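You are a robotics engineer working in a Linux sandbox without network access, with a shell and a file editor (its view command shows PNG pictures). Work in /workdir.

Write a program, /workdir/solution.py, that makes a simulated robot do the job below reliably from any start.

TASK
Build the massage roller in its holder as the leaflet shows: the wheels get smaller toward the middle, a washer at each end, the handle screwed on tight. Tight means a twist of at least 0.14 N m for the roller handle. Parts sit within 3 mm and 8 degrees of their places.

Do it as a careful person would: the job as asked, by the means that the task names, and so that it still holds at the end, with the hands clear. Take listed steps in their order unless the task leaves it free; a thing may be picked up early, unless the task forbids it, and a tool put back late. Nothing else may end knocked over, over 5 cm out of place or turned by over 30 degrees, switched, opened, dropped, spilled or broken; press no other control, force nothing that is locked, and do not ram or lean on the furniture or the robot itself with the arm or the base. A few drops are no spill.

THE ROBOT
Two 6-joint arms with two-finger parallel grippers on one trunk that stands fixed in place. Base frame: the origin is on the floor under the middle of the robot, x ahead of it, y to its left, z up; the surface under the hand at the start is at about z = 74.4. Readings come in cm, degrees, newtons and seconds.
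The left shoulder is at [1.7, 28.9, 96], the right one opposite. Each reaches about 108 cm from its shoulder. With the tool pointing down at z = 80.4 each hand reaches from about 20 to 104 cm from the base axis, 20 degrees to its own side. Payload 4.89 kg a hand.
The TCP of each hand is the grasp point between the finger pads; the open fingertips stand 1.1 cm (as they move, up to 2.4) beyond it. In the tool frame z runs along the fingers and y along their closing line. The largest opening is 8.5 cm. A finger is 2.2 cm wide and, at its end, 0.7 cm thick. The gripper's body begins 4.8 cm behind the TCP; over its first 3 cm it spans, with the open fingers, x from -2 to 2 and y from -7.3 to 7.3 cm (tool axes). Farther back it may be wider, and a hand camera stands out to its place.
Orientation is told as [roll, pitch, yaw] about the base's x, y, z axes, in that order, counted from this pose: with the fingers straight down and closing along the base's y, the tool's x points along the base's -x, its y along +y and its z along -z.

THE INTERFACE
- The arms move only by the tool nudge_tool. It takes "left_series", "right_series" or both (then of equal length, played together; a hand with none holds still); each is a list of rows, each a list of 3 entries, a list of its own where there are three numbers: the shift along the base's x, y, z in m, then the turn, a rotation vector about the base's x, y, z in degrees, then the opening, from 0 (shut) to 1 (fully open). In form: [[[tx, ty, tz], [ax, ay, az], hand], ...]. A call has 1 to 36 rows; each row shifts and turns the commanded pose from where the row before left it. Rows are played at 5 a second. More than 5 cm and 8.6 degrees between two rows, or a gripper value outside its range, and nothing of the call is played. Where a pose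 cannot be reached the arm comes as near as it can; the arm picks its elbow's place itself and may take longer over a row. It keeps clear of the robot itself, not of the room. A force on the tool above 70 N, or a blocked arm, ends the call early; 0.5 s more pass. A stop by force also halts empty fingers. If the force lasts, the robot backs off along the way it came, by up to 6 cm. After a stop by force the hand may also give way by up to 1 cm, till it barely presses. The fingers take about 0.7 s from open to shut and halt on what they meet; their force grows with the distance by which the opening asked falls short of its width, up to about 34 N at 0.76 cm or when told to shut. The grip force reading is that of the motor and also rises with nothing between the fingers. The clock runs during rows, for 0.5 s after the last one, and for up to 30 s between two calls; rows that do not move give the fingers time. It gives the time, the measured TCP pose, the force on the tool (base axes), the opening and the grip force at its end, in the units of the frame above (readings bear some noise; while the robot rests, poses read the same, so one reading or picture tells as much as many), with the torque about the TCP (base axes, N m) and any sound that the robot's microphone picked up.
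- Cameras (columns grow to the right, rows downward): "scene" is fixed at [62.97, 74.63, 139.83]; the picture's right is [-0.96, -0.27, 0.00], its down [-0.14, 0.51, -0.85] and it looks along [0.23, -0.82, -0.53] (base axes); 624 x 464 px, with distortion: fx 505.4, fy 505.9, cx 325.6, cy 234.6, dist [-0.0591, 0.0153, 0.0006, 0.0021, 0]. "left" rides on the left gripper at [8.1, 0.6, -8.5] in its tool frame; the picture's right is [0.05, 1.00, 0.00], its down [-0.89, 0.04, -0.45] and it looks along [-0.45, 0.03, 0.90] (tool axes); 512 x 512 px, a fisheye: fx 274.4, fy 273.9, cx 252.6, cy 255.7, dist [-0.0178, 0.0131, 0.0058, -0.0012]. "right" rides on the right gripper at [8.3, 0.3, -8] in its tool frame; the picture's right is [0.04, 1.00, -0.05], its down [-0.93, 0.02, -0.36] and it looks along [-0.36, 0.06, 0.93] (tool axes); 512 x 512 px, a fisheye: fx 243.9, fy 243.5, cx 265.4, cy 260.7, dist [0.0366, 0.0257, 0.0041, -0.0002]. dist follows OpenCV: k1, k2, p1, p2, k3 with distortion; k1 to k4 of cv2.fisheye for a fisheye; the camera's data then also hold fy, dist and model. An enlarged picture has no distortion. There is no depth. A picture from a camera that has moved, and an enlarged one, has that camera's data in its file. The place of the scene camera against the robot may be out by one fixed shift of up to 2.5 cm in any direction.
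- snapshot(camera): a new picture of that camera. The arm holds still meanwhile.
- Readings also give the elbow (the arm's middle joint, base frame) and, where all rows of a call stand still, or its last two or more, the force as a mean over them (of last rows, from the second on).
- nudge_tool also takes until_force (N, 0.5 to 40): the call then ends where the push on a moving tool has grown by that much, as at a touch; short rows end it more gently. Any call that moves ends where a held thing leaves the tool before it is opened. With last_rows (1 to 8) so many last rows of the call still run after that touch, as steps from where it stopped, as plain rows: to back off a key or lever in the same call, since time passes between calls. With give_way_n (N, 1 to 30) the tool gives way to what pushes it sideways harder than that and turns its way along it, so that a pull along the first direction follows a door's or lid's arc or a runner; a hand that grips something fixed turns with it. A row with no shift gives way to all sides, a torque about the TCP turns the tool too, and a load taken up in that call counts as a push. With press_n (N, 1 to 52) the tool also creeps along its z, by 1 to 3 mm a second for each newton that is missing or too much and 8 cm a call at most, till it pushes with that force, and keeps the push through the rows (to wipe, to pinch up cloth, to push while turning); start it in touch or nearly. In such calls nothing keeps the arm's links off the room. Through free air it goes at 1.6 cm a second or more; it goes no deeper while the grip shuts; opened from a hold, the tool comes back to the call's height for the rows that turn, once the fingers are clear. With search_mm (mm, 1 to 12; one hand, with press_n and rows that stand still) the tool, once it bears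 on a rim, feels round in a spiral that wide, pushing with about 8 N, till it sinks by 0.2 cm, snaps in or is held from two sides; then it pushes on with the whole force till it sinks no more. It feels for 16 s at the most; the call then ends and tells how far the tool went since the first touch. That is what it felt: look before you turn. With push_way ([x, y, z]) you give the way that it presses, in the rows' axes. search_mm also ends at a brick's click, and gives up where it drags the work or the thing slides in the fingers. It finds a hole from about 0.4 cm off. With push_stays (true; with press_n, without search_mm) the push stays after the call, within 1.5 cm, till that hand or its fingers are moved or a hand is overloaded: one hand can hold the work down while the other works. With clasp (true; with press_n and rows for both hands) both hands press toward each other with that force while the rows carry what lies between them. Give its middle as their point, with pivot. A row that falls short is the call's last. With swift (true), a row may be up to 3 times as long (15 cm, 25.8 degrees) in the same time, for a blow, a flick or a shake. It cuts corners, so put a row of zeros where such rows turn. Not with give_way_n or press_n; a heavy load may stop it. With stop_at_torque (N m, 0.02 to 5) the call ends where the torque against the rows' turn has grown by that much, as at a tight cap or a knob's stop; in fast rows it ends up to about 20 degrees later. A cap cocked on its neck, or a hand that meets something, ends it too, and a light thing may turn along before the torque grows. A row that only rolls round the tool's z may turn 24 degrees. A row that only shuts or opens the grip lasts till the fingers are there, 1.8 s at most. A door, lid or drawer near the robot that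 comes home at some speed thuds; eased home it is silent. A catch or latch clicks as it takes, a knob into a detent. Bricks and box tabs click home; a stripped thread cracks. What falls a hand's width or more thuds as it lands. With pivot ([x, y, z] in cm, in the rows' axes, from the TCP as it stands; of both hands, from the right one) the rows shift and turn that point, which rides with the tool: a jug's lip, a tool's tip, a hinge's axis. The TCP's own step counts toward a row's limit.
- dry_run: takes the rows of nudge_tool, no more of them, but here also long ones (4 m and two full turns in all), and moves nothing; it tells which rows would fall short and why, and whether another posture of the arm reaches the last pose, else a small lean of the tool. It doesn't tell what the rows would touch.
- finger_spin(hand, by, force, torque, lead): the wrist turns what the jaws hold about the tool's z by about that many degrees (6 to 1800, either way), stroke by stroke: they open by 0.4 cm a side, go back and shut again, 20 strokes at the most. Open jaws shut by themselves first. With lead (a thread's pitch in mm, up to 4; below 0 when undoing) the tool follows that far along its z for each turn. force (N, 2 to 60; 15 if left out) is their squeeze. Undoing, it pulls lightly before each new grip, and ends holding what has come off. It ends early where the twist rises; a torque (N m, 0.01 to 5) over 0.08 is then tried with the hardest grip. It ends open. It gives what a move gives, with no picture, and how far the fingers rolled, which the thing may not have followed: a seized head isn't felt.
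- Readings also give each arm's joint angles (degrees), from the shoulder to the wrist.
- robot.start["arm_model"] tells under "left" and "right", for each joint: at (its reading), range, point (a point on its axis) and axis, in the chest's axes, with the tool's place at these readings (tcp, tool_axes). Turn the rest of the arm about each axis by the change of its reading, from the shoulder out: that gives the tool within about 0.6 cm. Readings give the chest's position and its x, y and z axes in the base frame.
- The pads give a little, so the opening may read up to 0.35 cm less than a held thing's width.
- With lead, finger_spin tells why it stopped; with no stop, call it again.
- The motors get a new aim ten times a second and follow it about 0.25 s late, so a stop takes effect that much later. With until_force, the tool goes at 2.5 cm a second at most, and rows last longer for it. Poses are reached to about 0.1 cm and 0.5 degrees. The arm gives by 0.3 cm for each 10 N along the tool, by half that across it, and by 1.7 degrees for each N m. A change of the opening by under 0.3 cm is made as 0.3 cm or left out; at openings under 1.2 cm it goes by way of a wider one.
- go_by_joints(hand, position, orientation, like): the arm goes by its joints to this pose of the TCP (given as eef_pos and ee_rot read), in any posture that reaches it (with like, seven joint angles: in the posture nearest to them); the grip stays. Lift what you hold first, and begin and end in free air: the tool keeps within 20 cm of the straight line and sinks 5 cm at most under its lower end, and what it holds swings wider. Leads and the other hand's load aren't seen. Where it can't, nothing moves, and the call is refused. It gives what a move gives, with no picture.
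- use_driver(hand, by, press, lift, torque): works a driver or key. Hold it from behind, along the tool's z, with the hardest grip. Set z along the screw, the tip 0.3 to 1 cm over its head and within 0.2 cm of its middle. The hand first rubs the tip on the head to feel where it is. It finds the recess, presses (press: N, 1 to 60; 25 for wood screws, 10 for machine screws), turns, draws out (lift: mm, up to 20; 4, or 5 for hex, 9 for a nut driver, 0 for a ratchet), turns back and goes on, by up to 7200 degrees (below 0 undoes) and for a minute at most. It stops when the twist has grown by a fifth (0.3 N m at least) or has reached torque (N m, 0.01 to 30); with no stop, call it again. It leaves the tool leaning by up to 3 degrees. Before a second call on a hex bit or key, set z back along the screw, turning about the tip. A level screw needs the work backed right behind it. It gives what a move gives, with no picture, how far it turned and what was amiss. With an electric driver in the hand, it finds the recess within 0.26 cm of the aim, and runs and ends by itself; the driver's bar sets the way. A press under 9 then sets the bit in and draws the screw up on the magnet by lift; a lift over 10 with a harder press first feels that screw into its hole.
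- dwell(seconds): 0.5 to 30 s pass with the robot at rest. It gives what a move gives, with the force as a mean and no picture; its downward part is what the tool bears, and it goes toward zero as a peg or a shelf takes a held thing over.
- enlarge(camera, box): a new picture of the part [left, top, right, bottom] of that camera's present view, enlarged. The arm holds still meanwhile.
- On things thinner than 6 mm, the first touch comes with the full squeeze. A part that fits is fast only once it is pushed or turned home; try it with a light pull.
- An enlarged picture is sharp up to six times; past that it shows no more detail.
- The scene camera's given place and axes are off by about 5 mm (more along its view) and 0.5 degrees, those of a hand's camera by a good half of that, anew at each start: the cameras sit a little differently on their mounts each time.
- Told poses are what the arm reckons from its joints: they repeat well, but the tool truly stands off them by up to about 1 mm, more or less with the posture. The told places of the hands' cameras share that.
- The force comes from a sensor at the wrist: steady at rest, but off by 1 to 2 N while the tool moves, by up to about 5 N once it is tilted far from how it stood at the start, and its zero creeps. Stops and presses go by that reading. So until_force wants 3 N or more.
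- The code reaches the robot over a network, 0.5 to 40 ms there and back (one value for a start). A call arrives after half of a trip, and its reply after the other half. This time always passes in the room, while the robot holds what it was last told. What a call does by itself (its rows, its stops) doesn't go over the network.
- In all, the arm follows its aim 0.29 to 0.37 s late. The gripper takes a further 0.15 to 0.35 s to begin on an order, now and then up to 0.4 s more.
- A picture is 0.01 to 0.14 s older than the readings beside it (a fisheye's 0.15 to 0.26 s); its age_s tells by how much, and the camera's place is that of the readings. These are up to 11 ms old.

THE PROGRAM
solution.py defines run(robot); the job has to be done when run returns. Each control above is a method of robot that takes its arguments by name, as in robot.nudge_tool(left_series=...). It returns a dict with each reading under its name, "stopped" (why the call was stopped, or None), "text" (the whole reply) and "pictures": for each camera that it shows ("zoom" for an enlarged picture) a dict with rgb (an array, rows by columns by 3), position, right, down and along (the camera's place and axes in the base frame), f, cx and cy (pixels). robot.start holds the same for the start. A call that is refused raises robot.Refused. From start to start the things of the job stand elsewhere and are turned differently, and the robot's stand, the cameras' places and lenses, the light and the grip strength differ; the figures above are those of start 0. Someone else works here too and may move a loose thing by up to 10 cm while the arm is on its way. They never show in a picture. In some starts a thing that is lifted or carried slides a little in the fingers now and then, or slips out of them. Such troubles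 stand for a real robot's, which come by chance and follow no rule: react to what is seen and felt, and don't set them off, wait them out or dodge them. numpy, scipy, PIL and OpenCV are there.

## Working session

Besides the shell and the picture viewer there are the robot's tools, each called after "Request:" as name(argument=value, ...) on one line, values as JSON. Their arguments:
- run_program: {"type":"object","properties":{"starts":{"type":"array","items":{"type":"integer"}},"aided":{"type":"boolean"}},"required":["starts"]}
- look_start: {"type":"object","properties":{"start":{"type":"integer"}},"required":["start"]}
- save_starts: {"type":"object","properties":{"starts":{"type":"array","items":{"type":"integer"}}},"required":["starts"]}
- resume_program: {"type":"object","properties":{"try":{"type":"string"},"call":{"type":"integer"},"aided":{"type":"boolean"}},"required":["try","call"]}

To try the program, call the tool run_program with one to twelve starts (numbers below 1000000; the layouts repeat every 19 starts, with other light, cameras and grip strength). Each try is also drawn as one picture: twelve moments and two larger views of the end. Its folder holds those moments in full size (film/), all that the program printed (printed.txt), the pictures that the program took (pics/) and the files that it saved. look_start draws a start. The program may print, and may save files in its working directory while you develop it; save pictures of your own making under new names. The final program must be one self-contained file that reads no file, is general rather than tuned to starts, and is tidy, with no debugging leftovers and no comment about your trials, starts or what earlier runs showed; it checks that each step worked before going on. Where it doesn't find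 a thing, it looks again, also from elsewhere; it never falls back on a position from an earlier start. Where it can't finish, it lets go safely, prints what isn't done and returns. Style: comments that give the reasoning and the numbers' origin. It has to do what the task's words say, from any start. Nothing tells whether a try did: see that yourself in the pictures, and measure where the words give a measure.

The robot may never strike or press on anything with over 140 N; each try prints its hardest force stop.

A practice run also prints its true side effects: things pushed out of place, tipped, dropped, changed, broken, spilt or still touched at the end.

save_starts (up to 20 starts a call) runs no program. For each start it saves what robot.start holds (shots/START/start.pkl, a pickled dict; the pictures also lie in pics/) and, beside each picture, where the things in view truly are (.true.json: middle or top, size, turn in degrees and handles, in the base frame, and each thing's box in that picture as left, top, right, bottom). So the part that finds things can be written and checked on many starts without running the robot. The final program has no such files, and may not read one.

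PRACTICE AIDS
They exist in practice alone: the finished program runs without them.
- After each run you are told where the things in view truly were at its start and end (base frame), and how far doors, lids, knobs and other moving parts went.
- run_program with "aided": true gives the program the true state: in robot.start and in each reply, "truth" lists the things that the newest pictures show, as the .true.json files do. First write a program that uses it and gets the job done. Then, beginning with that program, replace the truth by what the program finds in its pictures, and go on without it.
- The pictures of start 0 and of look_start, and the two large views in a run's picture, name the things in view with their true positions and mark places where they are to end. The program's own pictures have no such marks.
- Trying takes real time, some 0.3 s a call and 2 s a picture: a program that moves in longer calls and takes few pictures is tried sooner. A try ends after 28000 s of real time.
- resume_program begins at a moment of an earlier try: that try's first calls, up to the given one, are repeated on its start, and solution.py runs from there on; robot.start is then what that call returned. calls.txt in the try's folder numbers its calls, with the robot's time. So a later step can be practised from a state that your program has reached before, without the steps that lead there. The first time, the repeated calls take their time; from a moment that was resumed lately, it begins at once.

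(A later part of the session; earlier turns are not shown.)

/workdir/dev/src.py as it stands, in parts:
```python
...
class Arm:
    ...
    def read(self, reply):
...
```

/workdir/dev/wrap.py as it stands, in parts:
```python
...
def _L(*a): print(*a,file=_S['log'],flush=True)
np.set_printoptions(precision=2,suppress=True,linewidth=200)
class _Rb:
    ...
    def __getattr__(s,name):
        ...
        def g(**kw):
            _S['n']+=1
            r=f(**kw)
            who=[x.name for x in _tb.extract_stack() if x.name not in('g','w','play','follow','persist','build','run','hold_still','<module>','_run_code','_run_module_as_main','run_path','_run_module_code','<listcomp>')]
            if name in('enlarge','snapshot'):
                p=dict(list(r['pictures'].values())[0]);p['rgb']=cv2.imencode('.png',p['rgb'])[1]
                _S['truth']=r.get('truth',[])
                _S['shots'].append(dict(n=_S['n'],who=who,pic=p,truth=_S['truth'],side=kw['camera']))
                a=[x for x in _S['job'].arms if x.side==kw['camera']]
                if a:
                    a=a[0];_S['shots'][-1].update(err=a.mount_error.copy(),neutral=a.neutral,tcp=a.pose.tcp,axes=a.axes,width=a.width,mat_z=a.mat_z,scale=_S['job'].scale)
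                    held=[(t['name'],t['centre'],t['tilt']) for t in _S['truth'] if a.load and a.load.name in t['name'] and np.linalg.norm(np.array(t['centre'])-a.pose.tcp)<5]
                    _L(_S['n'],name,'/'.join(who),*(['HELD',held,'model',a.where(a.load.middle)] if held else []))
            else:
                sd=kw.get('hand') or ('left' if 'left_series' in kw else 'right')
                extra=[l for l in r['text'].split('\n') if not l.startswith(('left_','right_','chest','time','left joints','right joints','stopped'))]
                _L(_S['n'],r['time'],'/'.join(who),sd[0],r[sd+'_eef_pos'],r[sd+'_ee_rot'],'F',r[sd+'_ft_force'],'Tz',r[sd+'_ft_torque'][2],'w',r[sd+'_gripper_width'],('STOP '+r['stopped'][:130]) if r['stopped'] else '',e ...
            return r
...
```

View /workdir/runs/011_start8/film.png

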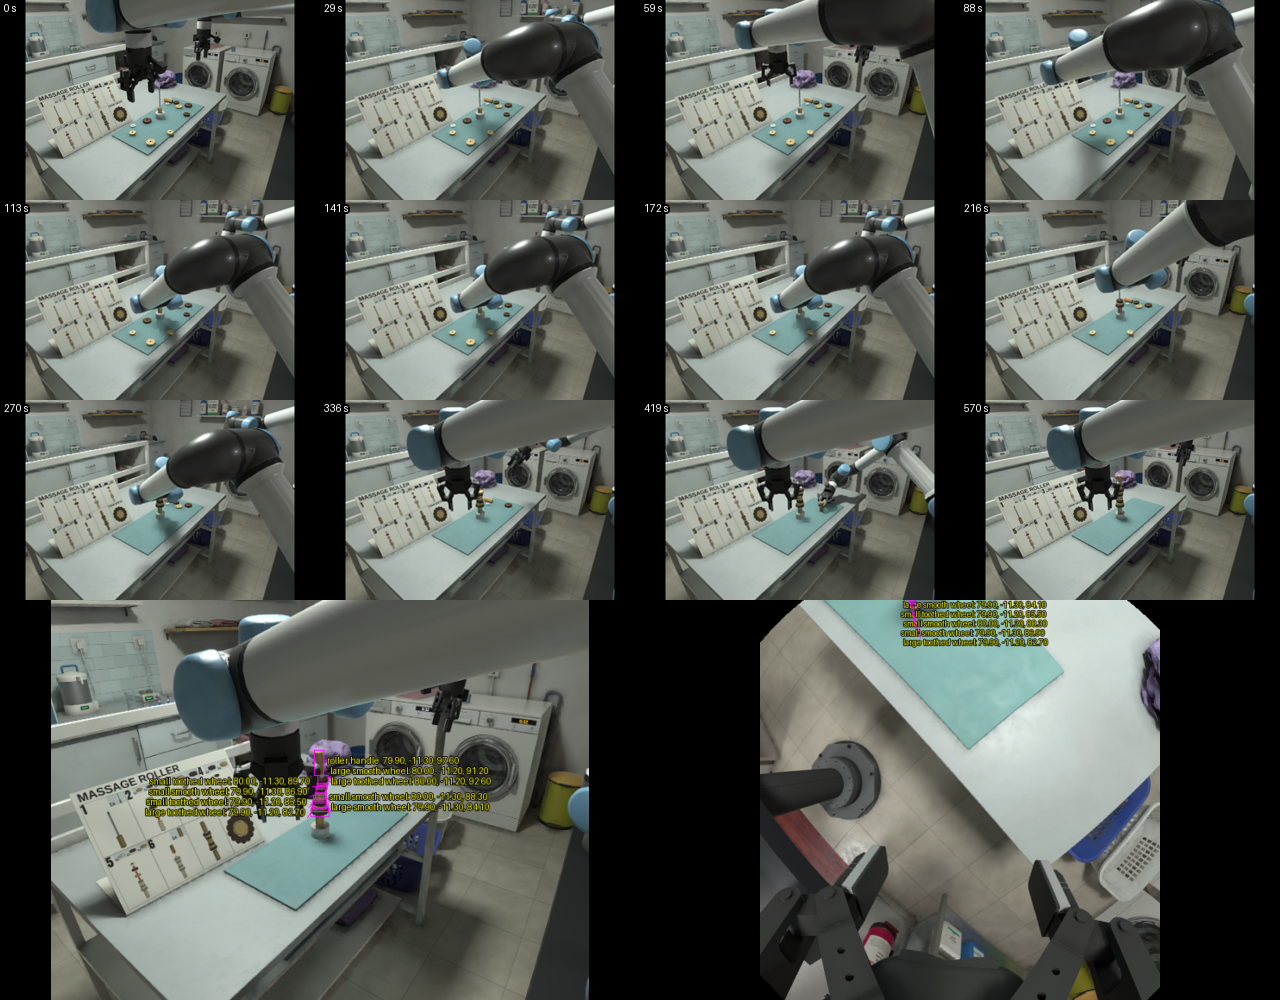

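```bash
cd /workdir; ls runs/011_start8; grep -E '>> (calib|touch|measure|see_h|bore)|!!|HELD|STOP' runs/011_start8/log.txt | cut -c1-330 | head -60; tail -32 runs/011_start8/log.txt | cut -c1-260
```

```text
calls.txt
film
film.png
log.txt
pics
printed.txt
shots.pkl
solution.py
  >> calibrate ('left', 'err', array([0.33, 0.01, 0.16]), array([ 0.  ,  0.36, -0.28]), 'tip', array([ 79.99, -11.22,  95.45]), 'matz', np.float64(73.98), 'scale', np.float64(0.995), [([79.9, -11.2, 85.0], [74.6, 95.4], -89.0, 0, [2.5, 2.9, 20.9])])
  >> calibrate ('right', 'err', array([0.24, 0.21, 0.23]), array([ 0.06, -0.17, -0.06]), 'tip', array([ 79.89, -11.22,  95.4 ]), 'matz', np.float64(74.09), 'scale', np.float64(0.987), [([79.9, -11.2, 85.0], [74.6, 95.4], -89.0, 0, [2.5, 2.9, 20.9])])
  >> measure_mat (Mat(middle=array([ 77.09, -11.25,  74.09]), ahead=0.8551021218299866), [-0.01, 0.02], [([77.1, -11.3, 75.5], [73.4, 77.6], -89.0, 0, [58.9, 25.6, 4.2])], 11, Handle(place=array([ 88.7 , -31.6 ,  75.29]), length=7.126606464385986, width=2.912871837615967, axis=4.635489463806152, corner=np.float64(-6.102754112399
46 73.0 touch_mat/feel r [72.69, -23.6, 76.62] [0.3, 40.0, -149.7] F [1.3, 0.8, 0.8] Tz 0.0 w 3.0 STOP stopped in row 17 (right hand): the force on the tool changed by as much as was asked; the commanded pose now lies on the row's li 
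  >> touch_mat ('right', np.float64(74.11))
50 83.9 touch_mat/feel l [72.46, 3.25, 76.72] [0.0, 40.2, 135.1] F [2.0, 0.4, 3.7] Tz -0.14 w 3.0 STOP stopped in row 16 (left hand): the force on the tool changed by as much as was asked; the commanded pose now lies on the row's lin 
  >> touch_mat ('left', np.float64(74.21))
64 enlarge add_disc/thread/look HELD [('end washer', [79.9, -11.1, 97.3], 0)] model [ 79.98 -11.15  97.36]
82 enlarge add_disc/thread/look HELD [('large toothed wheel', [80.0, -11.3, 97.6], 1)] model [ 79.99 -11.28  97.66]
100 enlarge add_disc/thread/look HELD [('large smooth wheel', [80.0, -11.2, 97.7], 0)] model [ 79.98 -11.18  97.69]
119 enlarge add_disc/thread/look HELD [('small toothed wheel', [79.9, -11.3, 97.6], 0)] model [ 79.89 -11.23  97.54]
139 enlarge add_disc/thread/look HELD [('small smooth wheel', [80.0, -11.3, 97.6], 1)] model [ 80.01 -11.26  97.69]
158 enlarge add_disc/thread/look HELD [('small smooth wheel', [80.0, -11.2, 97.6], 0)] model [ 80.01 -11.14  97.66]
162 270.0 add_disc/thread/run_down/feel l [79.55, -10.73, 90.39] [0.0, 40.0, 135.1] F [0.6, 0.4, 4.4] Tz -0.07 w 3.43 STOP stopped in row 6 (left hand): the force on the tool changed by as much as was asked; the commanded pose now lies on the row's line 
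178 enlarge add_disc/thread/look HELD [('small toothed wheel', [79.9, -11.3, 97.7], 0)] model [ 79.86 -11.25  97.57]
197 enlarge add_disc/thread/look HELD [('large smooth wheel', [80.0, -11.1, 97.7], 1)] model [ 79.91 -11.2   97.63]
216 enlarge add_disc/thread/look HELD [('large toothed wheel', [79.9, -11.3, 97.7], 0)] model [ 79.87 -11.29  97.6 ]
235 enlarge add_disc/thread/look HELD [('end washer', [79.9, -11.3, 97.3], 1)] model [ 79.9  -11.25  97.18]
  >> see_handle (Handle(place=array([ 88.52, -31.7 ,  75.34]), length=7.012450218200684, width=2.886733293533325, axis=5.194377899169922, corner=np.float64(-21.770245021179395)), [([88.6, -31.7, 75.4], [74.2, 76.6], 3.0, 90, [2.5, 2.9, 6.6])])
  >> bore_contrast -0.0
  >> bored_end (np.float64(365.1943778991699), 10)
256 419.4 add_handle/stand_handle/lower_onto_mat/feel r [73.59, -26.72, 79.18] [0.5, 70.1, -79.5] F [1.5, 0.4, 0.5] Tz 0.22 w 2.84 STOP stopped in row 18 (right hand): the force on the tool changed by as much as was asked; the commanded pose now lies on the row's li 
  >> see_handle (Handle(place=array([ 73.33, -25.29,  80.75]), length=3.578159809112549, width=3.183712959289551, axis=10.304746627807617, corner=np.float64(9.967109599760489)), [([73.4, -25.3, 77.5], [74.2, 80.8], -80.0, 0, [2.5, 2.9, 6.6])])
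  >> bore_contrast -0.01
272 450.5 add_handle/mount_handle/feel r [79.92, -11.25, 98.53] [0.1, 0.1, -50.0] F [0.7, 0.0, 1.5] Tz -0.01 w 2.48 STOP stopped in row 16 (right hand): the force on the tool changed by as much as was asked; the commanded pose now lies on the row's li 
275 554.9 add_handle/screw_handle r [79.94, -11.23, 98.21] [0.0, -0.6, -4.1] F [-0.1, 0.3, 0.2] Tz -0.02 w 3.73 STOP the twist at the wrist rose to the torque asked for ['fingers rolled: 258.0', 'strokes: 4']
256 419.4 add_handle/stand_handle/lower_onto_mat/feel r [73.59, -26.72, 79.18] [0.5, 70.1, -79.5] F [1.5, 0.4, 0.5] Tz 0.22 w 2.84 STOP stopped in row 18 (right hand): the force on the tool changed by as much as was asked; the commanded pose now lies on the ro
257 420.7 add_handle/stand_handle/lower_onto_mat/feel r [73.59, -26.72, 79.18] [0.5, 70.1, -79.5] F [1.4, 0.8, -0.5] Tz 0.25 w 2.84  
258 422.3 add_handle/stand_handle/lower_onto_mat/let_go/grip r [73.59, -26.72, 79.18] [0.5, 70.0, -79.5] F [1.5, 0.2, -0.6] Tz 0.25 w 4.39  
259 423.6 add_handle/stand_handle/lower_onto_mat/move r [73.55, -26.67, 86.17] [-0.8, 69.8, -80.8] F [1.4, -0.4, -1.3] Tz 0.2 w 4.39  
260 426.6 add_handle/see_handle/look_down/travel/move r [73.01, -25.81, 103.84] [0.2, 40.1, -134.9] F [0.2, 0.9, -0.6] Tz -0.04 w 8.48  
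261 427.5 add_handle/see_handle/look_down/look r [73.02, -25.81, 103.8] [0.2, 40.1, -134.9] F [0.4, 0.3, -0.3] Tz 0.01 w 8.48  
262 enlarge add_handle/see_handle/look_down/look
263 429.7 add_handle/see_handle/look_down/travel/move r [72.99, -25.76, 87.77] [0.3, 40.1, -134.9] F [0.5, 0.5, 0.0] Tz 0.03 w 8.48  
264 430.5 add_handle/see_handle/look_down/look r [72.99, -25.77, 87.78] [0.3, 40.1, -134.9] F [0.3, 0.4, -0.1] Tz 0.01 w 8.48  
265 enlarge add_handle/see_handle/look_down/look
  >> see_handle (Handle(place=array([ 73.33, -25.29,  80.75]), length=3.578159809112549, width=3.183712959289551, axis=10.304746627807617, corner=np.float64(9.967109599760489)), [([73.4, -25.3, 77.5], [74.2, 80.8], -80.0, 0, [2.5, 2.9, 6.6])])
  >> bore_contrast -0.01
266 434.5 add_handle/mount_handle/take_handle/travel/move r [73.3, -25.33, 85.0] [-0.3, 0.1, -50.0] F [0.8, 0.4, 0.3] Tz -0.02 w 4.69  
267 439.9 add_handle/mount_handle/take_handle/close_on/feel r [73.32, -25.3, 78.02] [0.2, 0.1, -50.0] F [-0.2, 0.6, 0.9] Tz -0.01 w 4.69  
268 441.6 add_handle/mount_handle/take_handle/close_on/grip r [73.32, -25.3, 78.01] [0.2, 0.1, -50.0] F [-0.3, 0.7, 0.9] Tz -0.01 w 2.48  
269 442.7 add_handle/mount_handle/take_handle/close_on/move r [73.31, -25.32, 82.02] [-0.4, 0.1, -50.0] F [-0.3, 0.6, -0.3] Tz -0.02 w 2.48  
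270 445.6 add_handle/mount_handle/travel/move r [79.85, -11.18, 100.82] [0.1, 0.1, -50.0] F [-0.1, -0.3, -0.4] Tz -0.01 w 2.48  
271 446.4 add_handle/mount_handle/move r [79.92, -11.27, 100.58] [0.1, 0.1, -50.0] F [0.1, -0.1, 0.4] Tz -0.01 w 2.48  
272 450.5 add_handle/mount_handle/feel r [79.92, -11.25, 98.53] [0.1, 0.1, -50.0] F [0.7, 0.0, 1.5] Tz -0.01 w 2.48 STOP stopped in row 16 (right hand): the force on the tool changed by as much as was asked; the commanded pose now lies on the row's li 
273 451.8 add_handle/mount_handle/feel r [79.92, -11.25, 98.53] [0.1, 0.1, -50.0] F [0.6, 0.3, 0.7] Tz 0.0 w 2.48  
274 518.3 add_handle/screw_handle r [79.87, -11.19, 98.24] [0.2, -0.2, -139.9] F [-0.1, 0.4, 0.1] Tz -0.02 w 3.76  ['fingers rolled: 990.0', 'strokes: 7']
275 554.9 add_handle/screw_handle r [79.94, -11.23, 98.21] [0.0, -0.6, -4.1] F [-0.1, 0.3, 0.2] Tz -0.02 w 3.73 STOP the twist at the wrist rose to the torque asked for ['fingers rolled: 258.0', 'strokes: 4']
276 556.4 add_handle/screw_handle/grip r [79.94, -11.23, 98.22] [0.0, -0.6, -4.1] F [0.4, 0.6, 0.3] Tz -0.02 w 2.71  
277 558.6 add_handle/screw_handle r [79.93, -11.21, 98.22] [0.0, -0.6, -11.5] F [0.1, 0.3, 0.3] Tz 0.36 w 2.77  
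278 560.1 add_handle/screw_handle/let_go/grip r [79.93, -11.21, 98.22] [0.0, -0.6, -12.0] F [0.4, 0.4, 0.3] Tz -0.01 w 4.36  
279 561.8 add_handle/screw_handle/leave_handle/grip r [79.93, -11.21, 98.22] [0.0, -0.6, -12.0] F [-0.2, 0.3, 0.1] Tz -0.02 w 8.51  
280 563.2 add_handle/screw_handle/leave_handle/move r [71.06, -9.36, 105.16] [0.0, -0.7, -12.0] F [0.4, 0.2, 0.1] Tz -0.02 w 8.51  
  >> add_handle (None, 10)
281 564.3 withdraw/clear_hands/let_go/grip r [71.13, -9.38, 105.18] [0.0, -0.6, -12.0] F [0.2, 0.2, -0.1] Tz -0.01 w 8.51  
282 565.2 withdraw/clear_hands/move r [71.13, -9.38, 105.19] [0.0, -0.6, -12.0] F [-0.2, 0.6, 0.2] Tz -0.01 w 8.51  
  >> clear_hands (None, 10)
283 569.8 withdraw/park/travel/move r [59.02, -47.14, 104.17] [0.0, 10.0, -135.1] F [-0.1, 0.9, 0.1] Tz -0.01 w 8.51  
```

```bash
cd /workdir && python - <<'E'
s=open('dev/wrap.py').read()
s=s.replace("np.set_printoptions(precision=2,suppress=True,linewidth=200)","np.set_printoptions(precision=2,suppress=True,linewidth=200,legacy='1.25')")
s=s.replace("('STOP '+r['stopped'][:130]) if r['stopped'] else ''","('TOUCH' if 'changed by as much' in r['stopped'] else 'STOP '+r['stopped'][:200]) if r['stopped'] else ''")
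open('dev/wrap.py','w').write(s)
E
cat dev/src.py dev/wrap.py > solution.py; grep '>> note' runs/011_start8/log.txt | head -2 | cut -c1-900
```

```text
  >> note ([('small smooth wheel', array([65.1 , -1.16, 75.52]), -1.0), ('large smooth wheel', array([68.02, 11.23, 75.52]), -4.1), ('small smooth wheel', array([81.04, 11.02, 75.52]), -7.25), ('large toothed wheel', array([83.06, -2.76, 75.52]), -6.74), ('washer', array([86.21,  5.74, 74.84]), -3.46)], None)
  >> note ([('washer', array([ 56.16, -13.18,  74.09]), 8.12), ('small toothed wheel', array([ 67.86, -22.71,  75.52]), -3.44), ('large toothed wheel', array([ 73.43, -34.13,  75.52]), -6.65), ('large smooth wheel', array([ 77.54, -28.63,  75.52]), -12.08), ('small toothed wheel', array([ 82.41, -32.8 ,  75.52]), -7.83), ('washer', array([ 86.59, -27.88,  74.84]), -3.57)], Handle(place=array([ 88.7 , -31.6 ,  75.29]), length=7.126606464385986, width=2.912871837615967, axis=4.635489463806152, corner=np.float64(-6.102754112399122)))
```

Request:
run_program(starts=[0,1,2,3,4,5,9,11,15,18], aided=true)

```text
start 0: the program ran to its end; ended at 599 s after 291 calls; force stops 0; side effects: none; picture: runs/012_start0/film.png
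truly, at the start (base frame, cm): end washer middle [87.9, 10.4, 75.5], turned 67.0 degrees; large toothed wheel middle [80.5, 9.7, 75.9], turned -152.0 degrees; large smooth wheel middle [65.3, -23.0, 75.9], turned -104.0 degrees; small toothed wheel middle [72.3, 10.6, 75.9], turned 4.0 degrees; small smooth wheel middle [68.0, -17.2, 75.9], turned -49.0 degrees; small smooth wheel middle [82.6, 18.6, 75.9], turned -64.0 degrees; small toothed wheel middle [81.0, -27.2, 75.9], turned 132.0 degrees; large smooth wheel middle [78.6, -12.5, 75.9], turned 132.0 degrees; large toothed wheel middle [73.5, 23.6, 75.9], turned -170.0 degrees; end washer middle [93.0, -15.9, 74.8], turned 136.0 degrees; roller handle middle [88.9, -25.2, 76.4], turned -14.0 degrees
truly, at the end (base frame, cm): end washer middle [81.3, -3.1, 82.6], turned 66.0 degrees; large toothed wheel middle [81.2, -3.1, 83.7], turned -156.0 degrees; large smooth wheel middle [81.3, -3.1, 85.2], turned -106.0 degrees; small toothed wheel middle [81.3, -3.1, 90.9], turned 7.0 degrees; small smooth wheel middle [81.3, -3.1, 88.0], turned -47.0 degrees; small smooth wheel middle [81.3, -3.1, 89.5], turned -68.0 degrees; small toothed wheel middle [81.2, -3.1, 86.6], turned 134.0 degrees; large smooth wheel middle [81.3, -3.1, 92.3], turned 134.0 degrees; large toothed wheel middle [81.3, -3.1, 93.8], turned -168.0 degrees; end washer middle [81.3, -3.1, 94.9], turned 157.0 degrees; roller handle middle [81.3, -3.1, 98.9], turned 11.0 degrees
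Trying again: the washer is no longer where it lay.
The roller is built and its handle is tight.

start 1: the program ran to its end; ended at 93 s after 65 calls; force stops 0; side effects: none; picture: runs/012_start1/film.png
truly, at the start (base frame, cm): end washer middle [92.1, 16.5, 75.9], turned -162.0 degrees; large toothed wheel middle [70.3, 17.9, 76.2], turned -144.0 degrees; large smooth wheel middle [75.5, -16.0, 76.2], turned 8.0 degrees; small toothed wheel middle [67.9, -10.7, 76.2], turned -129.0 degrees; small smooth wheel middle [67.7, 9.8, 76.2], turned 142.0 degrees; small smooth wheel middle [72.7, -23.5, 76.2], turned -167.0 degrees; small toothed wheel middle [80.9, 18.3, 76.2], turned -48.0 degrees; large smooth wheel middle [78.6, 8.1, 76.2], turned -67.0 degrees; large toothed wheel middle [67.2, -21.3, 76.2], turned -122.0 degrees; end washer middle [89.4, -19.3, 75.2], turned 76.0 degrees; roller handle middle [80.0, -24.2, 76.8], turned 152.0 degrees; roller axle middle [79.7, -5.9, 86.2], turned -97.0 degrees
truly, at the end (base frame, cm): end washer middle [92.1, 16.5, 75.9], turned -162.0 degrees; large toothed wheel middle [70.3, 17.9, 76.2], turned -144.0 degrees; large smooth wheel middle [75.5, -16.0, 76.2], turned 8.0 degrees; small toothed wheel middle [67.9, -10.7, 76.2], turned -129.0 degrees; small smooth wheel middle [67.7, 9.8, 76.2], turned 142.0 degrees; small smooth wheel middle [72.7, -23.5, 76.2], turned -167.0 degrees; small toothed wheel middle [80.9, 18.3, 76.2], turned -48.0 degrees; large smooth wheel middle [78.6, 8.1, 76.2], turned -67.0 degrees; large toothed wheel middle [67.2, -21.3, 76.2], turned -122.0 degrees; end washer middle [89.4, -19.3, 75.2], turned 76.0 degrees; roller handle middle [80.0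, -24.2, 76.8], turned 152.0 degrees
Trying again: no free way for the left arm.
Trying again: no free way for the left arm.
Trying again: no free way for the left arm.
Trying again: no free way for the left arm.
Trying again: no free way for the left arm.
Trying again: no free way for the left arm.
Trying again: no free way for the left arm.
Trying again: no free way for the left arm.
Stopped: a step failed again and again.
Not done: washer, large toothed wheel, large smooth wheel, small toothed wheel, small smooth wheel, small smooth wheel, small toothed wheel, large smooth wheel, large toothed wheel, washer, handle screwed on tight.

start 2: the program ran to its end; ended at 133 s after 92 calls; force stops 0; side effects: none; picture: runs/012_start2/film.png
truly, at the start (base frame, cm): end washer middle [90.0, 21.4, 73.5], turned -91.0 degrees; large toothed wheel middle [82.4, 16.4, 74.6], turned 94.0 degrees; large smooth wheel middle [75.8, -8.3, 74.6], turned 20.0 degrees; small toothed wheel middle [66.4, -16.3, 74.6], turned -10.0 degrees; small smooth wheel middle [67.6, 11.8, 74.6], turned -38.0 degrees; small smooth wheel middle [76.3, 25.7, 74.6], turned 82.0 degrees; small toothed wheel middle [79.6, -24.2, 74.6], turned 83.0 degrees; large smooth wheel middle [70.3, 22.7, 74.6], turned 61.0 degrees; large toothed wheel middle [69.1, -25.0, 74.6], turned 99.0 degrees; end washer middle [85.8, -12.2, 74.3], turned -161.0 degrees; roller handle middle [89.0, -20.7, 75.1], turned 3.0 degrees; roller axle middle [79.1, -0.2, 84.5], turned -89.0 degrees; roller work board middle [76.3, -0.2, 75.2], turned -89.0 degrees
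truly, at the end (base frame, cm): end washer middle [90.0, 21.4, 73.5], turned -91.0 degrees; large toothed wheel middle [82.4, 16.4, 74.6], turned 94.0 degrees; large smooth wheel middle [75.8, -8.3, 74.6], turned 20.0 degrees; small toothed wheel middle [66.4, -16.3, 74.6], turned -10.0 degrees; small smooth wheel middle [67.6, 11.8, 74.6], turned -38.0 degrees; small smooth wheel middle [76.3, 25.7, 74.6], turned 82.0 degrees; small toothed wheel middle [79.6, -24.2, 74.6], turned 83.0 degrees; large smooth wheel middle [70.3, 22.7, 74.6], turned 61.0 degrees; large toothed wheel middle [69.1, -25.0, 74.6], turned 99.0 degrees; end washer middle [85.8, -12.2, 74.3], turned -161.0 degrees; roller handle middle [89.0, -20.7, 75.1], turned 4.0 degrees
Trying again: no free way for the left arm.
Trying again: no free way for the left arm.
Trying again: no free way for the left arm.
Trying again: no free way for the left arm.
Trying again: no free way for the left arm.
Trying again: no free way for the left arm.
Trying again: no free way for the left arm.
Trying again: no free way for the left arm.
Stopped: a step failed again and again.
Not done: washer, large toothed wheel, large smooth wheel, small toothed wheel, small smooth wheel, small smooth wheel, small toothed wheel, large smooth wheel, large toothed wheel, washer, handle screwed on tight.

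start 3: the program ran to its end; ended at 163 s after 91 calls; force stops 0; side effects: none; picture: runs/012_start3/film.png
truly, at the start (base frame, cm): end washer middle [92.6, 4.7, 75.3], turned 54.0 degrees; large toothed wheel middle [67.7, -34.7, 75.6], turned -40.0 degrees; large smooth wheel middle [69.5, 8.8, 75.6], turned -95.0 degrees; small toothed wheel middle [78.1, -32.7, 75.6], turned -41.0 degrees; small smooth wheel middle [75.3, 0.3, 75.6], turned 74.0 degrees; small smooth wheel middle [69.4, -25.6, 75.6], turned -53.0 degrees; small toothed wheel middle [78.8, 12.0, 75.6], turned 113.0 degrees; large smooth wheel middle [82.6, 5.5, 75.6], turned -22.0 degrees; large toothed wheel middle [80.9, -24.1, 75.6], turned 20.0 degrees; end washer middle [89.9, -29.7, 75.3], turned -153.0 degrees; roller handle middle [89.0, -34.6, 76.2], turned -7.0 degrees; roller axle middle [81.9, -10.6, 86.1], turned -93.0 degrees
truly, at the end (base frame, cm): end washer middle [92.6, 4.7, 75.3], turned 54.0 degrees; large toothed wheel middle [67.7, -34.7, 75.6], turned -40.0 degrees; large smooth wheel middle [69.5, 8.8, 75.6], turned -95.0 degrees; small toothed wheel middle [78.1, -32.7, 75.6], turned -41.0 degrees; small smooth wheel middle [75.3, 0.3, 75.6], turned 74.0 degrees; small smooth wheel middle [69.4, -25.6, 75.6], turned -53.0 degrees; small toothed wheel middle [78.8, 12.0, 75.6], turned 113.0 degrees; large smooth wheel middle [82.6, 5.5, 75.6], turned -22.0 degrees; large toothed wheel middle [80.9, -24.1, 75.6], turned 20.0 degrees; end washer middle [89.9, -29.7, 75.3], turned -153.0 degrees; roller handle middle [89.2, -34.6, 76.2], turned 59.0 degrees
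Trying again: no free way for the left arm.
Trying again: no free way for the left arm.
Trying again: no free way for the left arm.
Trying again: no free way for the left arm.
Trying again: no free way for the left arm.
Trying again: no free way for the left arm.
Trying again: no free way for the left arm.
Trying again: no free way for the left arm.
Stopped: a step failed again and again.
Not done: washer, large toothed wheel, large smooth wheel, small toothed wheel, small smooth wheel, small smooth wheel, small toothed wheel, large smooth wheel, large toothed wheel, washer, handle screwed on tight.

start 4: the program ran to its end; ended at 117 s after 70 calls; force stops 0; side effects: none; picture: runs/012_start4/film.png
truly, at the start (base frame, cm): end washer middle [87.1, 11.6, 75.0], turned -66.0 degrees; large toothed wheel middle [69.5, 19.4, 75.4], turned -12.0 degrees; large smooth wheel middle [68.9, -19.3, 75.4], turned 45.0 degrees; small toothed wheel middle [78.2, -22.8, 75.4], turned 46.0 degrees; small smooth wheel middle [69.8, -8.5, 75.4], turned 125.0 degrees; small smooth wheel middle [81.5, 21.2, 75.4], turned 100.0 degrees; small toothed wheel middle [71.7, 8.1, 75.4], turned 121.0 degrees; large smooth wheel middle [81.0, -10.9, 75.4], turned 1.0 degrees; large toothed wheel middle [81.7, 14.1, 75.4], turned -81.0 degrees; end washer middle [91.6, -17.8, 74.3], turned -118.0 degrees; roller handle middle [86.6, -22.9, 75.9], turned -79.0 degrees; roller axle middle [81.0, -1.8, 85.4], turned -94.0 degrees; roller work board middle [78.2, -1.6, 76.0], turned -94.0 degrees
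truly, at the end (base frame, cm): end washer middle [87.1, 11.6, 75.0], turned -66.0 degrees; large toothed wheel middle [69.5, 19.4, 75.4], turned -12.0 degrees; large smooth wheel middle [68.9, -19.3, 75.4], turned 45.0 degrees; small toothed wheel middle [78.2, -22.8, 75.4], turned 46.0 degrees; small smooth wheel middle [69.8, -8.5, 75.4], turned 125.0 degrees; small smooth wheel middle [81.5, 21.2, 75.4], turned 100.0 degrees; small toothed wheel middle [71.7, 8.1, 75.4], turned 121.0 degrees; large smooth wheel middle [81.0, -10.9, 75.4], turned 1.0 degrees; large toothed wheel middle [81.7, 14.1, 75.4], turned -81.0 degrees; end washer middle [91.6, -17.8, 74.3], turned -118.0 degrees; roller handle middle [86.6, -22.9, 75.9], turned -80.0 degrees
Trying again: no free way for the left arm.
Trying again: no free way for the left arm.
Trying again: no free way for the left arm.
Trying again: no free way for the left arm.
Trying again: no free way for the left arm.
Trying again: no free way for the left arm.
Trying again: no free way for the left arm.
Trying again: no free way for the left arm.
Stopped: a step failed again and again.
Not done: washer, large toothed wheel, large smooth wheel, small toothed wheel, small smooth wheel, small smooth wheel, small toothed wheel, large smooth wheel, large toothed wheel, washer, handle screwed on tight.

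start 5: the program ran to its end; ended at 148 s after 89 calls; force stops 0; side effects: none; picture: runs/012_start5/film.png
truly, at the start (base frame, cm): end washer middle [89.0, 21.4, 74.4], turned 10.0 degrees; large toothed wheel middle [67.8, 26.4, 74.7], turned 111.0 degrees; large smooth wheel middle [86.3, -7.1, 74.7], turned 155.0 degrees; small toothed wheel middle [69.5, -5.5, 74.7], turned 79.0 degrees; small smooth wheel middle [66.3, 12.4, 74.7], turned 38.0 degrees; small smooth wheel middle [84.4, -14.4, 74.7], turned 59.0 degrees; small toothed wheel middle [75.3, 27.8, 74.7], turned 58.0 degrees; large smooth wheel middle [70.3, -17.7, 74.7], turned -78.0 degrees; large toothed wheel middle [77.2, 19.8, 74.7], turned -12.0 degrees; end washer middle [96.4, -5.2, 73.6], turned -47.0 degrees; roller handle middle [92.1, -17.6, 75.3], turned -4.0 degrees; roller axle middle [81.0, 4.2, 85.1], turned -84.0 degrees
truly, at the end (base frame, cm): end washer middle [89.0, 21.4, 74.4], turned 10.0 degrees; large toothed wheel middle [67.8, 26.4, 74.7], turned 111.0 degrees; large smooth wheel middle [86.3, -7.1, 74.7], turned 155.0 degrees; small toothed wheel middle [69.5, -5.5, 74.7], turned 79.0 degrees; small smooth wheel middle [66.3, 12.4, 74.7], turned 38.0 degrees; small smooth wheel middle [84.4, -14.4, 74.7], turned 59.0 degrees; small toothed wheel middle [75.3, 27.8, 74.7], turned 58.0 degrees; large smooth wheel middle [70.3, -17.7, 74.7], turned -78.0 degrees; large toothed wheel middle [69.6, 18.7, 74.7], turned -11.0 degrees; end washer middle [96.4, -5.2, 73.6], turned -47.0 degrees; roller handle middle [92.1, -17.6, 75.3], turned -4.0 degrees
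Trying again: no free way for the left arm.
Trying again: no free way for the left arm.
Trying again: no free way for the left arm.
Trying again: no free way for the left arm.
Trying again: no free way for the left arm.
Trying again: no free way for the left arm.
Trying again: no free way for the left arm.
Trying again: no free way for the left arm.
Stopped: a step failed again and again.
Not done: washer, large toothed wheel, large smooth wheel, small toothed wheel, small smooth wheel, small smooth wheel, small toothed wheel, large smooth wheel, large toothed wheel, washer, handle screwed on tight.

start 9: the program ran to its end; ended at 119 s after 70 calls; force stops 0; side effects: none; picture: runs/012_start9/film.png
truly, at the start (base frame, cm): end washer middle [90.6, 2.5, 76.0], turned 110.0 degrees; large toothed wheel middle [73.3, 13.7, 76.3], turned 95.0 degrees; large smooth wheel middle [73.6, -32.0, 76.3], turned -144.0 degrees; small toothed wheel middle [78.4, -35.5, 76.3], turned -55.0 degrees; small smooth wheel middle [67.4, 9.0, 76.3], turned 0.0 degrees; small smooth wheel middle [69.7, -18.1, 76.3], turned -123.0 degrees; small toothed wheel middle [81.2, 18.1, 76.3], turned -72.0 degrees; large smooth wheel middle [79.2, 6.4, 76.3], turned 30.0 degrees; large toothed wheel middle [85.8, -25.7, 76.3], turned -124.0 degrees; end washer middle [90.9, -17.5, 76.0], turned 94.0 degrees; roller handle middle [88.6, -37.3, 76.8], turned -68.0 degrees; roller axle middle [82.1, -8.4, 86.8], turned -89.0 degrees; roller work board middle [79.1, -8.4, 76.9], turned -89.0 degrees
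truly, at the end (base frame, cm): end washer middle [90.6, 2.5, 76.0], turned 110.0 degrees; large toothed wheel middle [73.3, 13.7, 76.3], turned 95.0 degrees; large smooth wheel middle [73.6, -32.0, 76.3], turned -144.0 degrees; small toothed wheel middle [78.4, -35.5, 76.3], turned -55.0 degrees; small smooth wheel middle [67.4, 9.0, 76.3], turned 0.0 degrees; small smooth wheel middle [69.7, -18.1, 76.3], turned -123.0 degrees; small toothed wheel middle [81.2, 18.1, 76.3], turned -72.0 degrees; large smooth wheel middle [79.2, 6.4, 76.3], turned 30.0 degrees; large toothed wheel middle [85.8, -25.7, 76.3], turned -124.0 degrees; end washer middle [90.9, -17.5, 76.0], turned 94.0 degrees; roller handle middle [88.6, -37.3, 76.8], turned -66.0 degrees
Trying again: no free way for the left arm.
Trying again: no free way for the left arm.
Trying again: no free way for the left arm.
Trying again: no free way for the left arm.
Trying again: no free way for the left arm.
Trying again: no free way for the left arm.
Trying again: no free way for the left arm.
Trying again: no free way for the left arm.
Stopped: a step failed again and again.
Not done: washer, large toothed wheel, large smooth wheel, small toothed wheel, small smooth wheel, small smooth wheel, small toothed wheel, large smooth wheel, large toothed wheel, washer, handle screwed on tight.

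start 11: the program ran to its end; ended at 2049 s after 1072 calls; force stops 0; side effects: none; picture: runs/012_start11/film.png
truly, at the start (base frame, cm): end washer middle [81.3, 13.3, 75.7], turned -84.0 degrees; large toothed wheel middle [64.5, 27.6, 76.0], turned -108.0 degrees; large smooth wheel middle [63.9, -16.5, 75.7], turned -160.0 degrees; small toothed wheel middle [67.8, -10.2, 76.0], turned -25.0 degrees; small smooth wheel middle [73.6, 12.8, 76.0], turned 174.0 degrees; small smooth wheel middle [80.5, -17.6, 76.0], turned 22.0 degrees; small toothed wheel middle [74.0, 28.3, 76.0], turned -31.0 degrees; large smooth wheel middle [76.6, -5.2, 76.0], turned -105.0 degrees; large toothed wheel middle [78.2, 21.2, 76.0], turned 163.0 degrees; end washer middle [89.3, -8.1, 75.7], turned 164.0 degrees; roller handle middle [90.5, -18.6, 76.5], turned 55.0 degrees; roller axle middle [78.6, 5.8, 86.1], turned -84.0 degrees
truly, at the end (base frame, cm): end washer middle [78.6, 5.8, 82.7], turned -78.0 degrees; large toothed wheel middle [78.6, 5.8, 93.7], turned -105.0 degrees; large smooth wheel middle [78.6, 5.8, 85.2], turned 61.0 degrees; small toothed wheel middle [78.6, 5.8, 86.6], turned -23.0 degrees; small smooth wheel middle [78.5, 5.9, 89.4], turned 177.0 degrees; small smooth wheel middle [78.6, 5.8, 88.0], turned 24.0 degrees; small toothed wheel middle [78.6, 5.9, 90.8], turned -23.0 degrees; large smooth wheel middle [78.5, 5.8, 92.3], turned -103.0 degrees; large toothed wheel middle [78.6, 5.8, 83.8], turned 162.0 degrees; end washer middle [78.6, 5.8, 94.8], turned 165.0 degrees; roller handle middle [73.3, -8.6, 76.5], turned -79.0 degrees
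Trying again: the handle could not be stood up.
Trying again: the handle could not be stood up.
Trying again: the handle could not be stood up.
Trying again: the handle could not be stood up.
Trying again: the handle could not be stood up.
Trying again: the handle could not be stood up.
Trying again: the handle could not be stood up.
Trying again: the handle could not be stood up.
Stopped: a step failed again and again.
Not done: handle screwed on tight.

start 15: the program ran to its end; ended at 125 s after 94 calls; force stops 0; side effects: none; picture: runs/012_start15/film.png
truly, at the start (base frame, cm): end washer middle [89.9, 7.9, 75.4], turned 134.0 degrees; large toothed wheel middle [69.3, -25.7, 76.0], turned -164.0 degrees; large smooth wheel middle [80.3, -13.0, 76.0], turned 162.0 degrees; small toothed wheel middle [70.2, -16.8, 76.0], turned 41.0 degrees; small smooth wheel middle [66.8, 12.7, 76.0], turned 101.0 degrees; small smooth wheel middle [79.1, -23.2, 76.0], turned -165.0 degrees; small toothed wheel middle [78.0, 19.0, 76.0], turned -90.0 degrees; large smooth wheel middle [75.4, 13.9, 76.0], turned 8.0 degrees; large toothed wheel middle [68.0, 21.1, 76.0], turned -23.0 degrees; end washer middle [91.7, -13.7, 75.0], turned 56.0 degrees; roller handle middle [92.1, -27.5, 76.3], turned 3.0 degrees; roller axle middle [79.6, -2.4, 85.9], turned -87.0 degrees
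truly, at the end (base frame, cm): end washer middle [89.9, 7.9, 75.4], turned 134.0 degrees; large toothed wheel middle [69.3, -25.7, 76.0], turned -164.0 degrees; large smooth wheel middle [80.3, -13.0, 76.0], turned 162.0 degrees; small toothed wheel middle [70.2, -16.8, 76.0], turned 41.0 degrees; small smooth wheel middle [66.8, 12.7, 76.0], turned 101.0 degrees; small smooth wheel middle [79.1, -23.2, 76.0], turned -165.0 degrees; small toothed wheel middle [78.0, 19.0, 76.0], turned -90.0 degrees; large smooth wheel middle [75.4, 13.9, 76.0], turned 8.0 degrees; large toothed wheel middle [68.0, 21.1, 76.0], turned -23.0 degrees; end washer middle [91.7, -13.7, 75.0], turned 56.0 degrees; roller handle middle [92.1, -27.5, 76.3], turned 3.0 degrees
Trying again: no free way for the left arm.
Trying again: no free way for the left arm.
Trying again: no free way for the left arm.
Trying again: no free way for the left arm.
Trying again: no free way for the left arm.
Trying again: no free way for the left arm.
Trying again: no free way for the left arm.
Trying again: no free way for the left arm.
Stopped: a step failed again and again.
Not done: washer, large toothed wheel, large smooth wheel, small toothed wheel, small smooth wheel, small smooth wheel, small toothed wheel, large smooth wheel, large toothed wheel, washer, handle screwed on tight.

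start 18: the program ran to its end; ended at 1887 s after 1028 calls; force stops 0; side effects: none; picture: runs/012_start18/film.png
truly, at the start (base frame, cm): end washer middle [87.5, 23.0, 75.6], turned 77.0 degrees; large toothed wheel middle [69.5, -11.0, 75.9], turned -94.0 degrees; large smooth wheel middle [65.6, 32.0, 75.9], turned 129.0 degrees; small toothed wheel middle [76.7, -14.8, 75.9], turned -71.0 degrees; small smooth wheel middle [71.7, 22.9, 75.9], turned 20.0 degrees; small smooth wheel middle [67.8, -5.5, 75.9], turned 1.0 degrees; small toothed wheel middle [82.8, 33.0, 75.9], turned 96.0 degrees; large smooth wheel middle [77.3, 25.5, 75.9], turned 115.0 degrees; large toothed wheel middle [79.0, -7.6, 75.9], turned 89.0 degrees; end washer middle [91.5, 4.0, 75.3], turned -103.0 degrees; roller handle middle [86.0, -10.6, 76.5], turned 20.0 degrees; roller axle middle [79.7, 11.0, 86.5], turned -86.0 degrees
truly, at the end (base frame, cm): end washer middle [79.7, 11.0, 82.9], turned 75.0 degrees; large toothed wheel middle [79.7, 11.1, 94.5], turned -90.0 degrees; large smooth wheel middle [79.7, 11.1, 93.0], turned 134.0 degrees; small toothed wheel middle [79.7, 11.0, 91.5], turned -50.0 degrees; small smooth wheel middle [79.8, 11.0, 88.5], turned 23.0 degrees; small smooth wheel middle [79.7, 11.0, 90.0], turned 5.0 degrees; small toothed wheel middle [79.7, 11.0, 87.1], turned 100.0 degrees; large smooth wheel middle [79.7, 11.0, 85.6], turned 96.0 degrees; large toothed wheel middle [79.8, 11.0, 84.1], turned 115.0 degrees; end washer middle [79.7, 11.1, 95.7], turned -94.0 degrees; roller handle middle [74.2, -3.3, 76.5], turned -3.0 degrees
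Trying again: a finger met something beside the large toothed wheel.
Trying again: the grip missed the washer.
Trying again: the washer is no longer where it lay.
Trying again: the handle could not be stood up.
Trying again: the handle could not be stood up.
Trying again: the handle could not be stood up.
Trying again: the handle slipped out of the fingers.
Trying again: the handle could not be stood up.
Trying again: the handle could not be stood up.
Trying again: the handle could not be stood up.
Trying again: the handle slipped out of the fingers.
Stopped: a step failed again and again.
Not done: handle screwed on tight.
```

```bash
cd /workdir && for s in 1 2 3 4 9 15; do echo == $s; grep -m1 -B3 '!!' runs/012_start$s/log.txt | cut -c1-170; done; grep -A28 -m1 'see_handle' runs/012_start11/log.txt | grep -v '/look ' | cut -c1-200
```

```text
== 1
47 73.1 touch_mat/move r [69.58, -29.29, 83.97] [0.0, 39.9, -134.7] F [-0.4, 1.3, -2.0] Tz -0.17 w 3.05  
  >> touch_mat ('right', 75.47)
48 75.7 touch_mat/call/park/travel/move r [58.86, -41.28, 105.51] [0.0, 10.2, -134.9] F [-0.4, 0.6, -0.5] Tz -0.04 w 3.05  
  !! touch_mat Setback('no free way for the left arm')
== 2
53 95.7 add_disc/take_disc/look_down/look l [89.25, 22.2, 101.55] [0.0, 40.1, 134.8] F [-0.5, -0.7, 0.2] Tz 0.05 w 8.53  
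54 enlarge add_disc/take_disc/look_down/look
  >> note ([('large toothed wheel', array([82.39, 16.38, 75.19]), -6.21), ('washer', array([90.06, 21.4 , 73.78]), 1.56)], Handle(place=array([ 89.24, -20.72,  75.  ]), l
  !! add_disc Setback('no free way for the left arm')
== 3
50 87.1 touch_mat/travel/move l [74.89, 5.84, 80.25] [0.2, 39.7, 179.9] F [-1.0, 0.1, -0.4] Tz -0.07 w 3.04  
51 90.5 touch_mat/feel l [75.06, 5.83, 77.35] [-0.1, 40.1, 179.7] F [-0.6, 0.5, -0.1] Tz -0.1 w 3.04 TOUCH 
52 91.6 touch_mat/move l [75.02, 5.83, 82.81] [-0.1, 40.0, -179.8] F [-1.2, 0.7, -1.0] Tz -0.14 w 3.04  
  !! touch_mat Setback('no free way for the left arm')
== 4
51 88.7 touch_mat/feel l [74.5, 12.53, 77.07] [0.0, 39.9, -179.7] F [0.0, 0.5, 0.2] Tz -0.04 w 3.04 TOUCH 
52 89.8 touch_mat/move l [74.42, 12.65, 82.93] [0.1, 40.1, 179.8] F [0.4, 0.7, -0.7] Tz -0.08 w 3.0  
  >> touch_mat ('left', 74.56)
  !! add_disc Setback('no free way for the left arm')
== 9
51 89.6 touch_mat/feel l [72.29, 5.46, 78.09] [0.0, 40.3, 179.9] F [-1.2, -0.1, -0.2] Tz 0.0 w 3.04 TOUCH 
52 90.8 touch_mat/move l [72.2, 5.62, 83.68] [-0.1, 39.7, -179.8] F [-1.5, -0.3, -0.9] Tz 0.0 w 3.04  
  >> touch_mat ('left', 75.58)
  !! add_disc Setback('no free way for the left arm')
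== 15
55 89.5 add_disc/take_disc/look_down/look l [89.07, 8.4, 103.63] [0.0, 40.1, 134.9] F [-0.2, 2.9, -1.3] Tz -0.13 w 8.51  
56 enlarge add_disc/take_disc/look_down/look
  >> note ([('washer', array([90.01,  7.84, 76.09]), 1.1)], Handle(place=array([ 92.16, -27.23,  76.56]), length=6.859785079956055, width=3.0219340324401855, axis=15.9452
  !! add_disc Setback('no free way for the left arm')
258 434.8 add_handle/see_handle/look_down/travel/move r [89.96, -19.65, 104.98] [-0.4, 40.0, -135.3] F [-0.9, 0.5, -0.6] Tz -0.14 w 8.48  
260 enlarge add_handle/see_handle/look_down/look
261 437.8 add_handle/see_handle/look_down/travel/move r [89.81, -19.66, 89.07] [0.5, 40.2, -134.7] F [-0.3, 0.3, -0.7] Tz -0.07 w 8.48  
263 enlarge add_handle/see_handle/look_down/look
  >> see_handle (Handle(place=array([ 90.42, -18.55,  76.55]), length=6.978542327880859, width=2.8779499530792236, axis=121.70143508911133, corner=-22.36189576063526), [([90.5, -18.6, 76.5], [75.3, 77
264 440.8 add_handle/stand_handle/bored_end/travel/move r [98.37, -32.51, 83.98] [-0.4, 39.9, -105.0] F [-0.5, 0.6, -0.4] Tz -0.1 w 8.48  
266 enlarge add_handle/stand_handle/bored_end/look
  >> bore_contrast 1.32
  >> bored_end (301.7014350891113, 10)
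267 444.3 add_handle/stand_handle/take_handle/travel/move r [90.43, -18.6, 82.3] [0.2, 0.2, -67.4] F [-0.5, 0.3, -0.3] Tz 0.02 w 4.68  
268 447.7 add_handle/stand_handle/take_handle/close_on/feel r [90.46, -18.55, 78.16] [-0.3, -0.3, -67.0] F [-0.2, -0.3, 0.1] Tz 0.01 w 4.68  
269 449.3 add_handle/stand_handle/take_handle/close_on/grip r [90.46, -18.55, 78.19] [-0.3, -0.3, -67.0] F [-0.3, -0.5, 0.6] Tz 0.02 w 2.84  
270 450.4 add_handle/stand_handle/take_handle/close_on/move r [90.44, -18.58, 82.16] [0.2, -0.3, -67.0] F [0.1, -0.1, -0.8] Tz -0.03 w 2.84  
271 452.6 add_handle/stand_handle/lower_onto_mat/travel/move r [73.4, -8.83, 81.27] [0.1, 0.1, -80.1] F [0.3, -0.4, -0.2] Tz 0.0 w 2.84  
272 456.9 add_handle/stand_handle/lower_onto_mat/feel r [73.34, -8.85, 78.19] [0.0, 0.0, -80.1] F [0.0, 0.1, 0.6] Tz 0.02 w 2.84 TOUCH 
273 458.1 add_handle/stand_handle/lower_onto_mat/feel r [73.34, -8.85, 78.2] [0.0, 0.1, -80.1] F [-0.4, 0.3, 0.6] Tz 0.01 w 2.84  
274 459.6 add_handle/stand_handle/lower_onto_mat/let_go/grip r [73.34, -8.85, 78.2] [0.0, 0.1, -80.1] F [-0.4, -0.1, -0.1] Tz 0.01 w 4.48  
275 460.8 add_handle/stand_handle/lower_onto_mat/move r [73.34, -8.87, 85.18] [0.0, 0.1, -80.1] F [-0.6, 0.0, -0.8] Tz -0.03 w 4.48  
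276 464.4 add_handle/see_handle/look_down/travel/move r [72.71, -9.87, 105.04] [0.0, 40.1, -134.8] F [-0.8, 0.4, -1.2] Tz -0.13 w 8.48  
278 enlarge add_handle/see_handle/look_down/look
279 467.4 add_handle/see_handle/look_down/travel/move r [72.76, -9.69, 89.1] [-0.1, 39.9, -135.2] F [-0.6, 0.6, -0.9] Tz -0.11 w 8.48  
281 enlarge add_handle/see_handle/look_down/look
  >> see_handle (Handle(place=array([73.33, -8.64, 76.55]), length=6.950827121734619, width=2.864356756210327, axis=99.29315757751465, corner=14.687203867799218), [([73.4, -8.7, 76.5], [75.3, 77.8], 9
282 470.4 add_handle/stand_handle/bored_end/travel/move r [75.24, -24.53, 84.03] [-0.1, 40.0, -134.7] F [-1.2, 1.2, -0.8] Tz -0.19 w 8.48  
```

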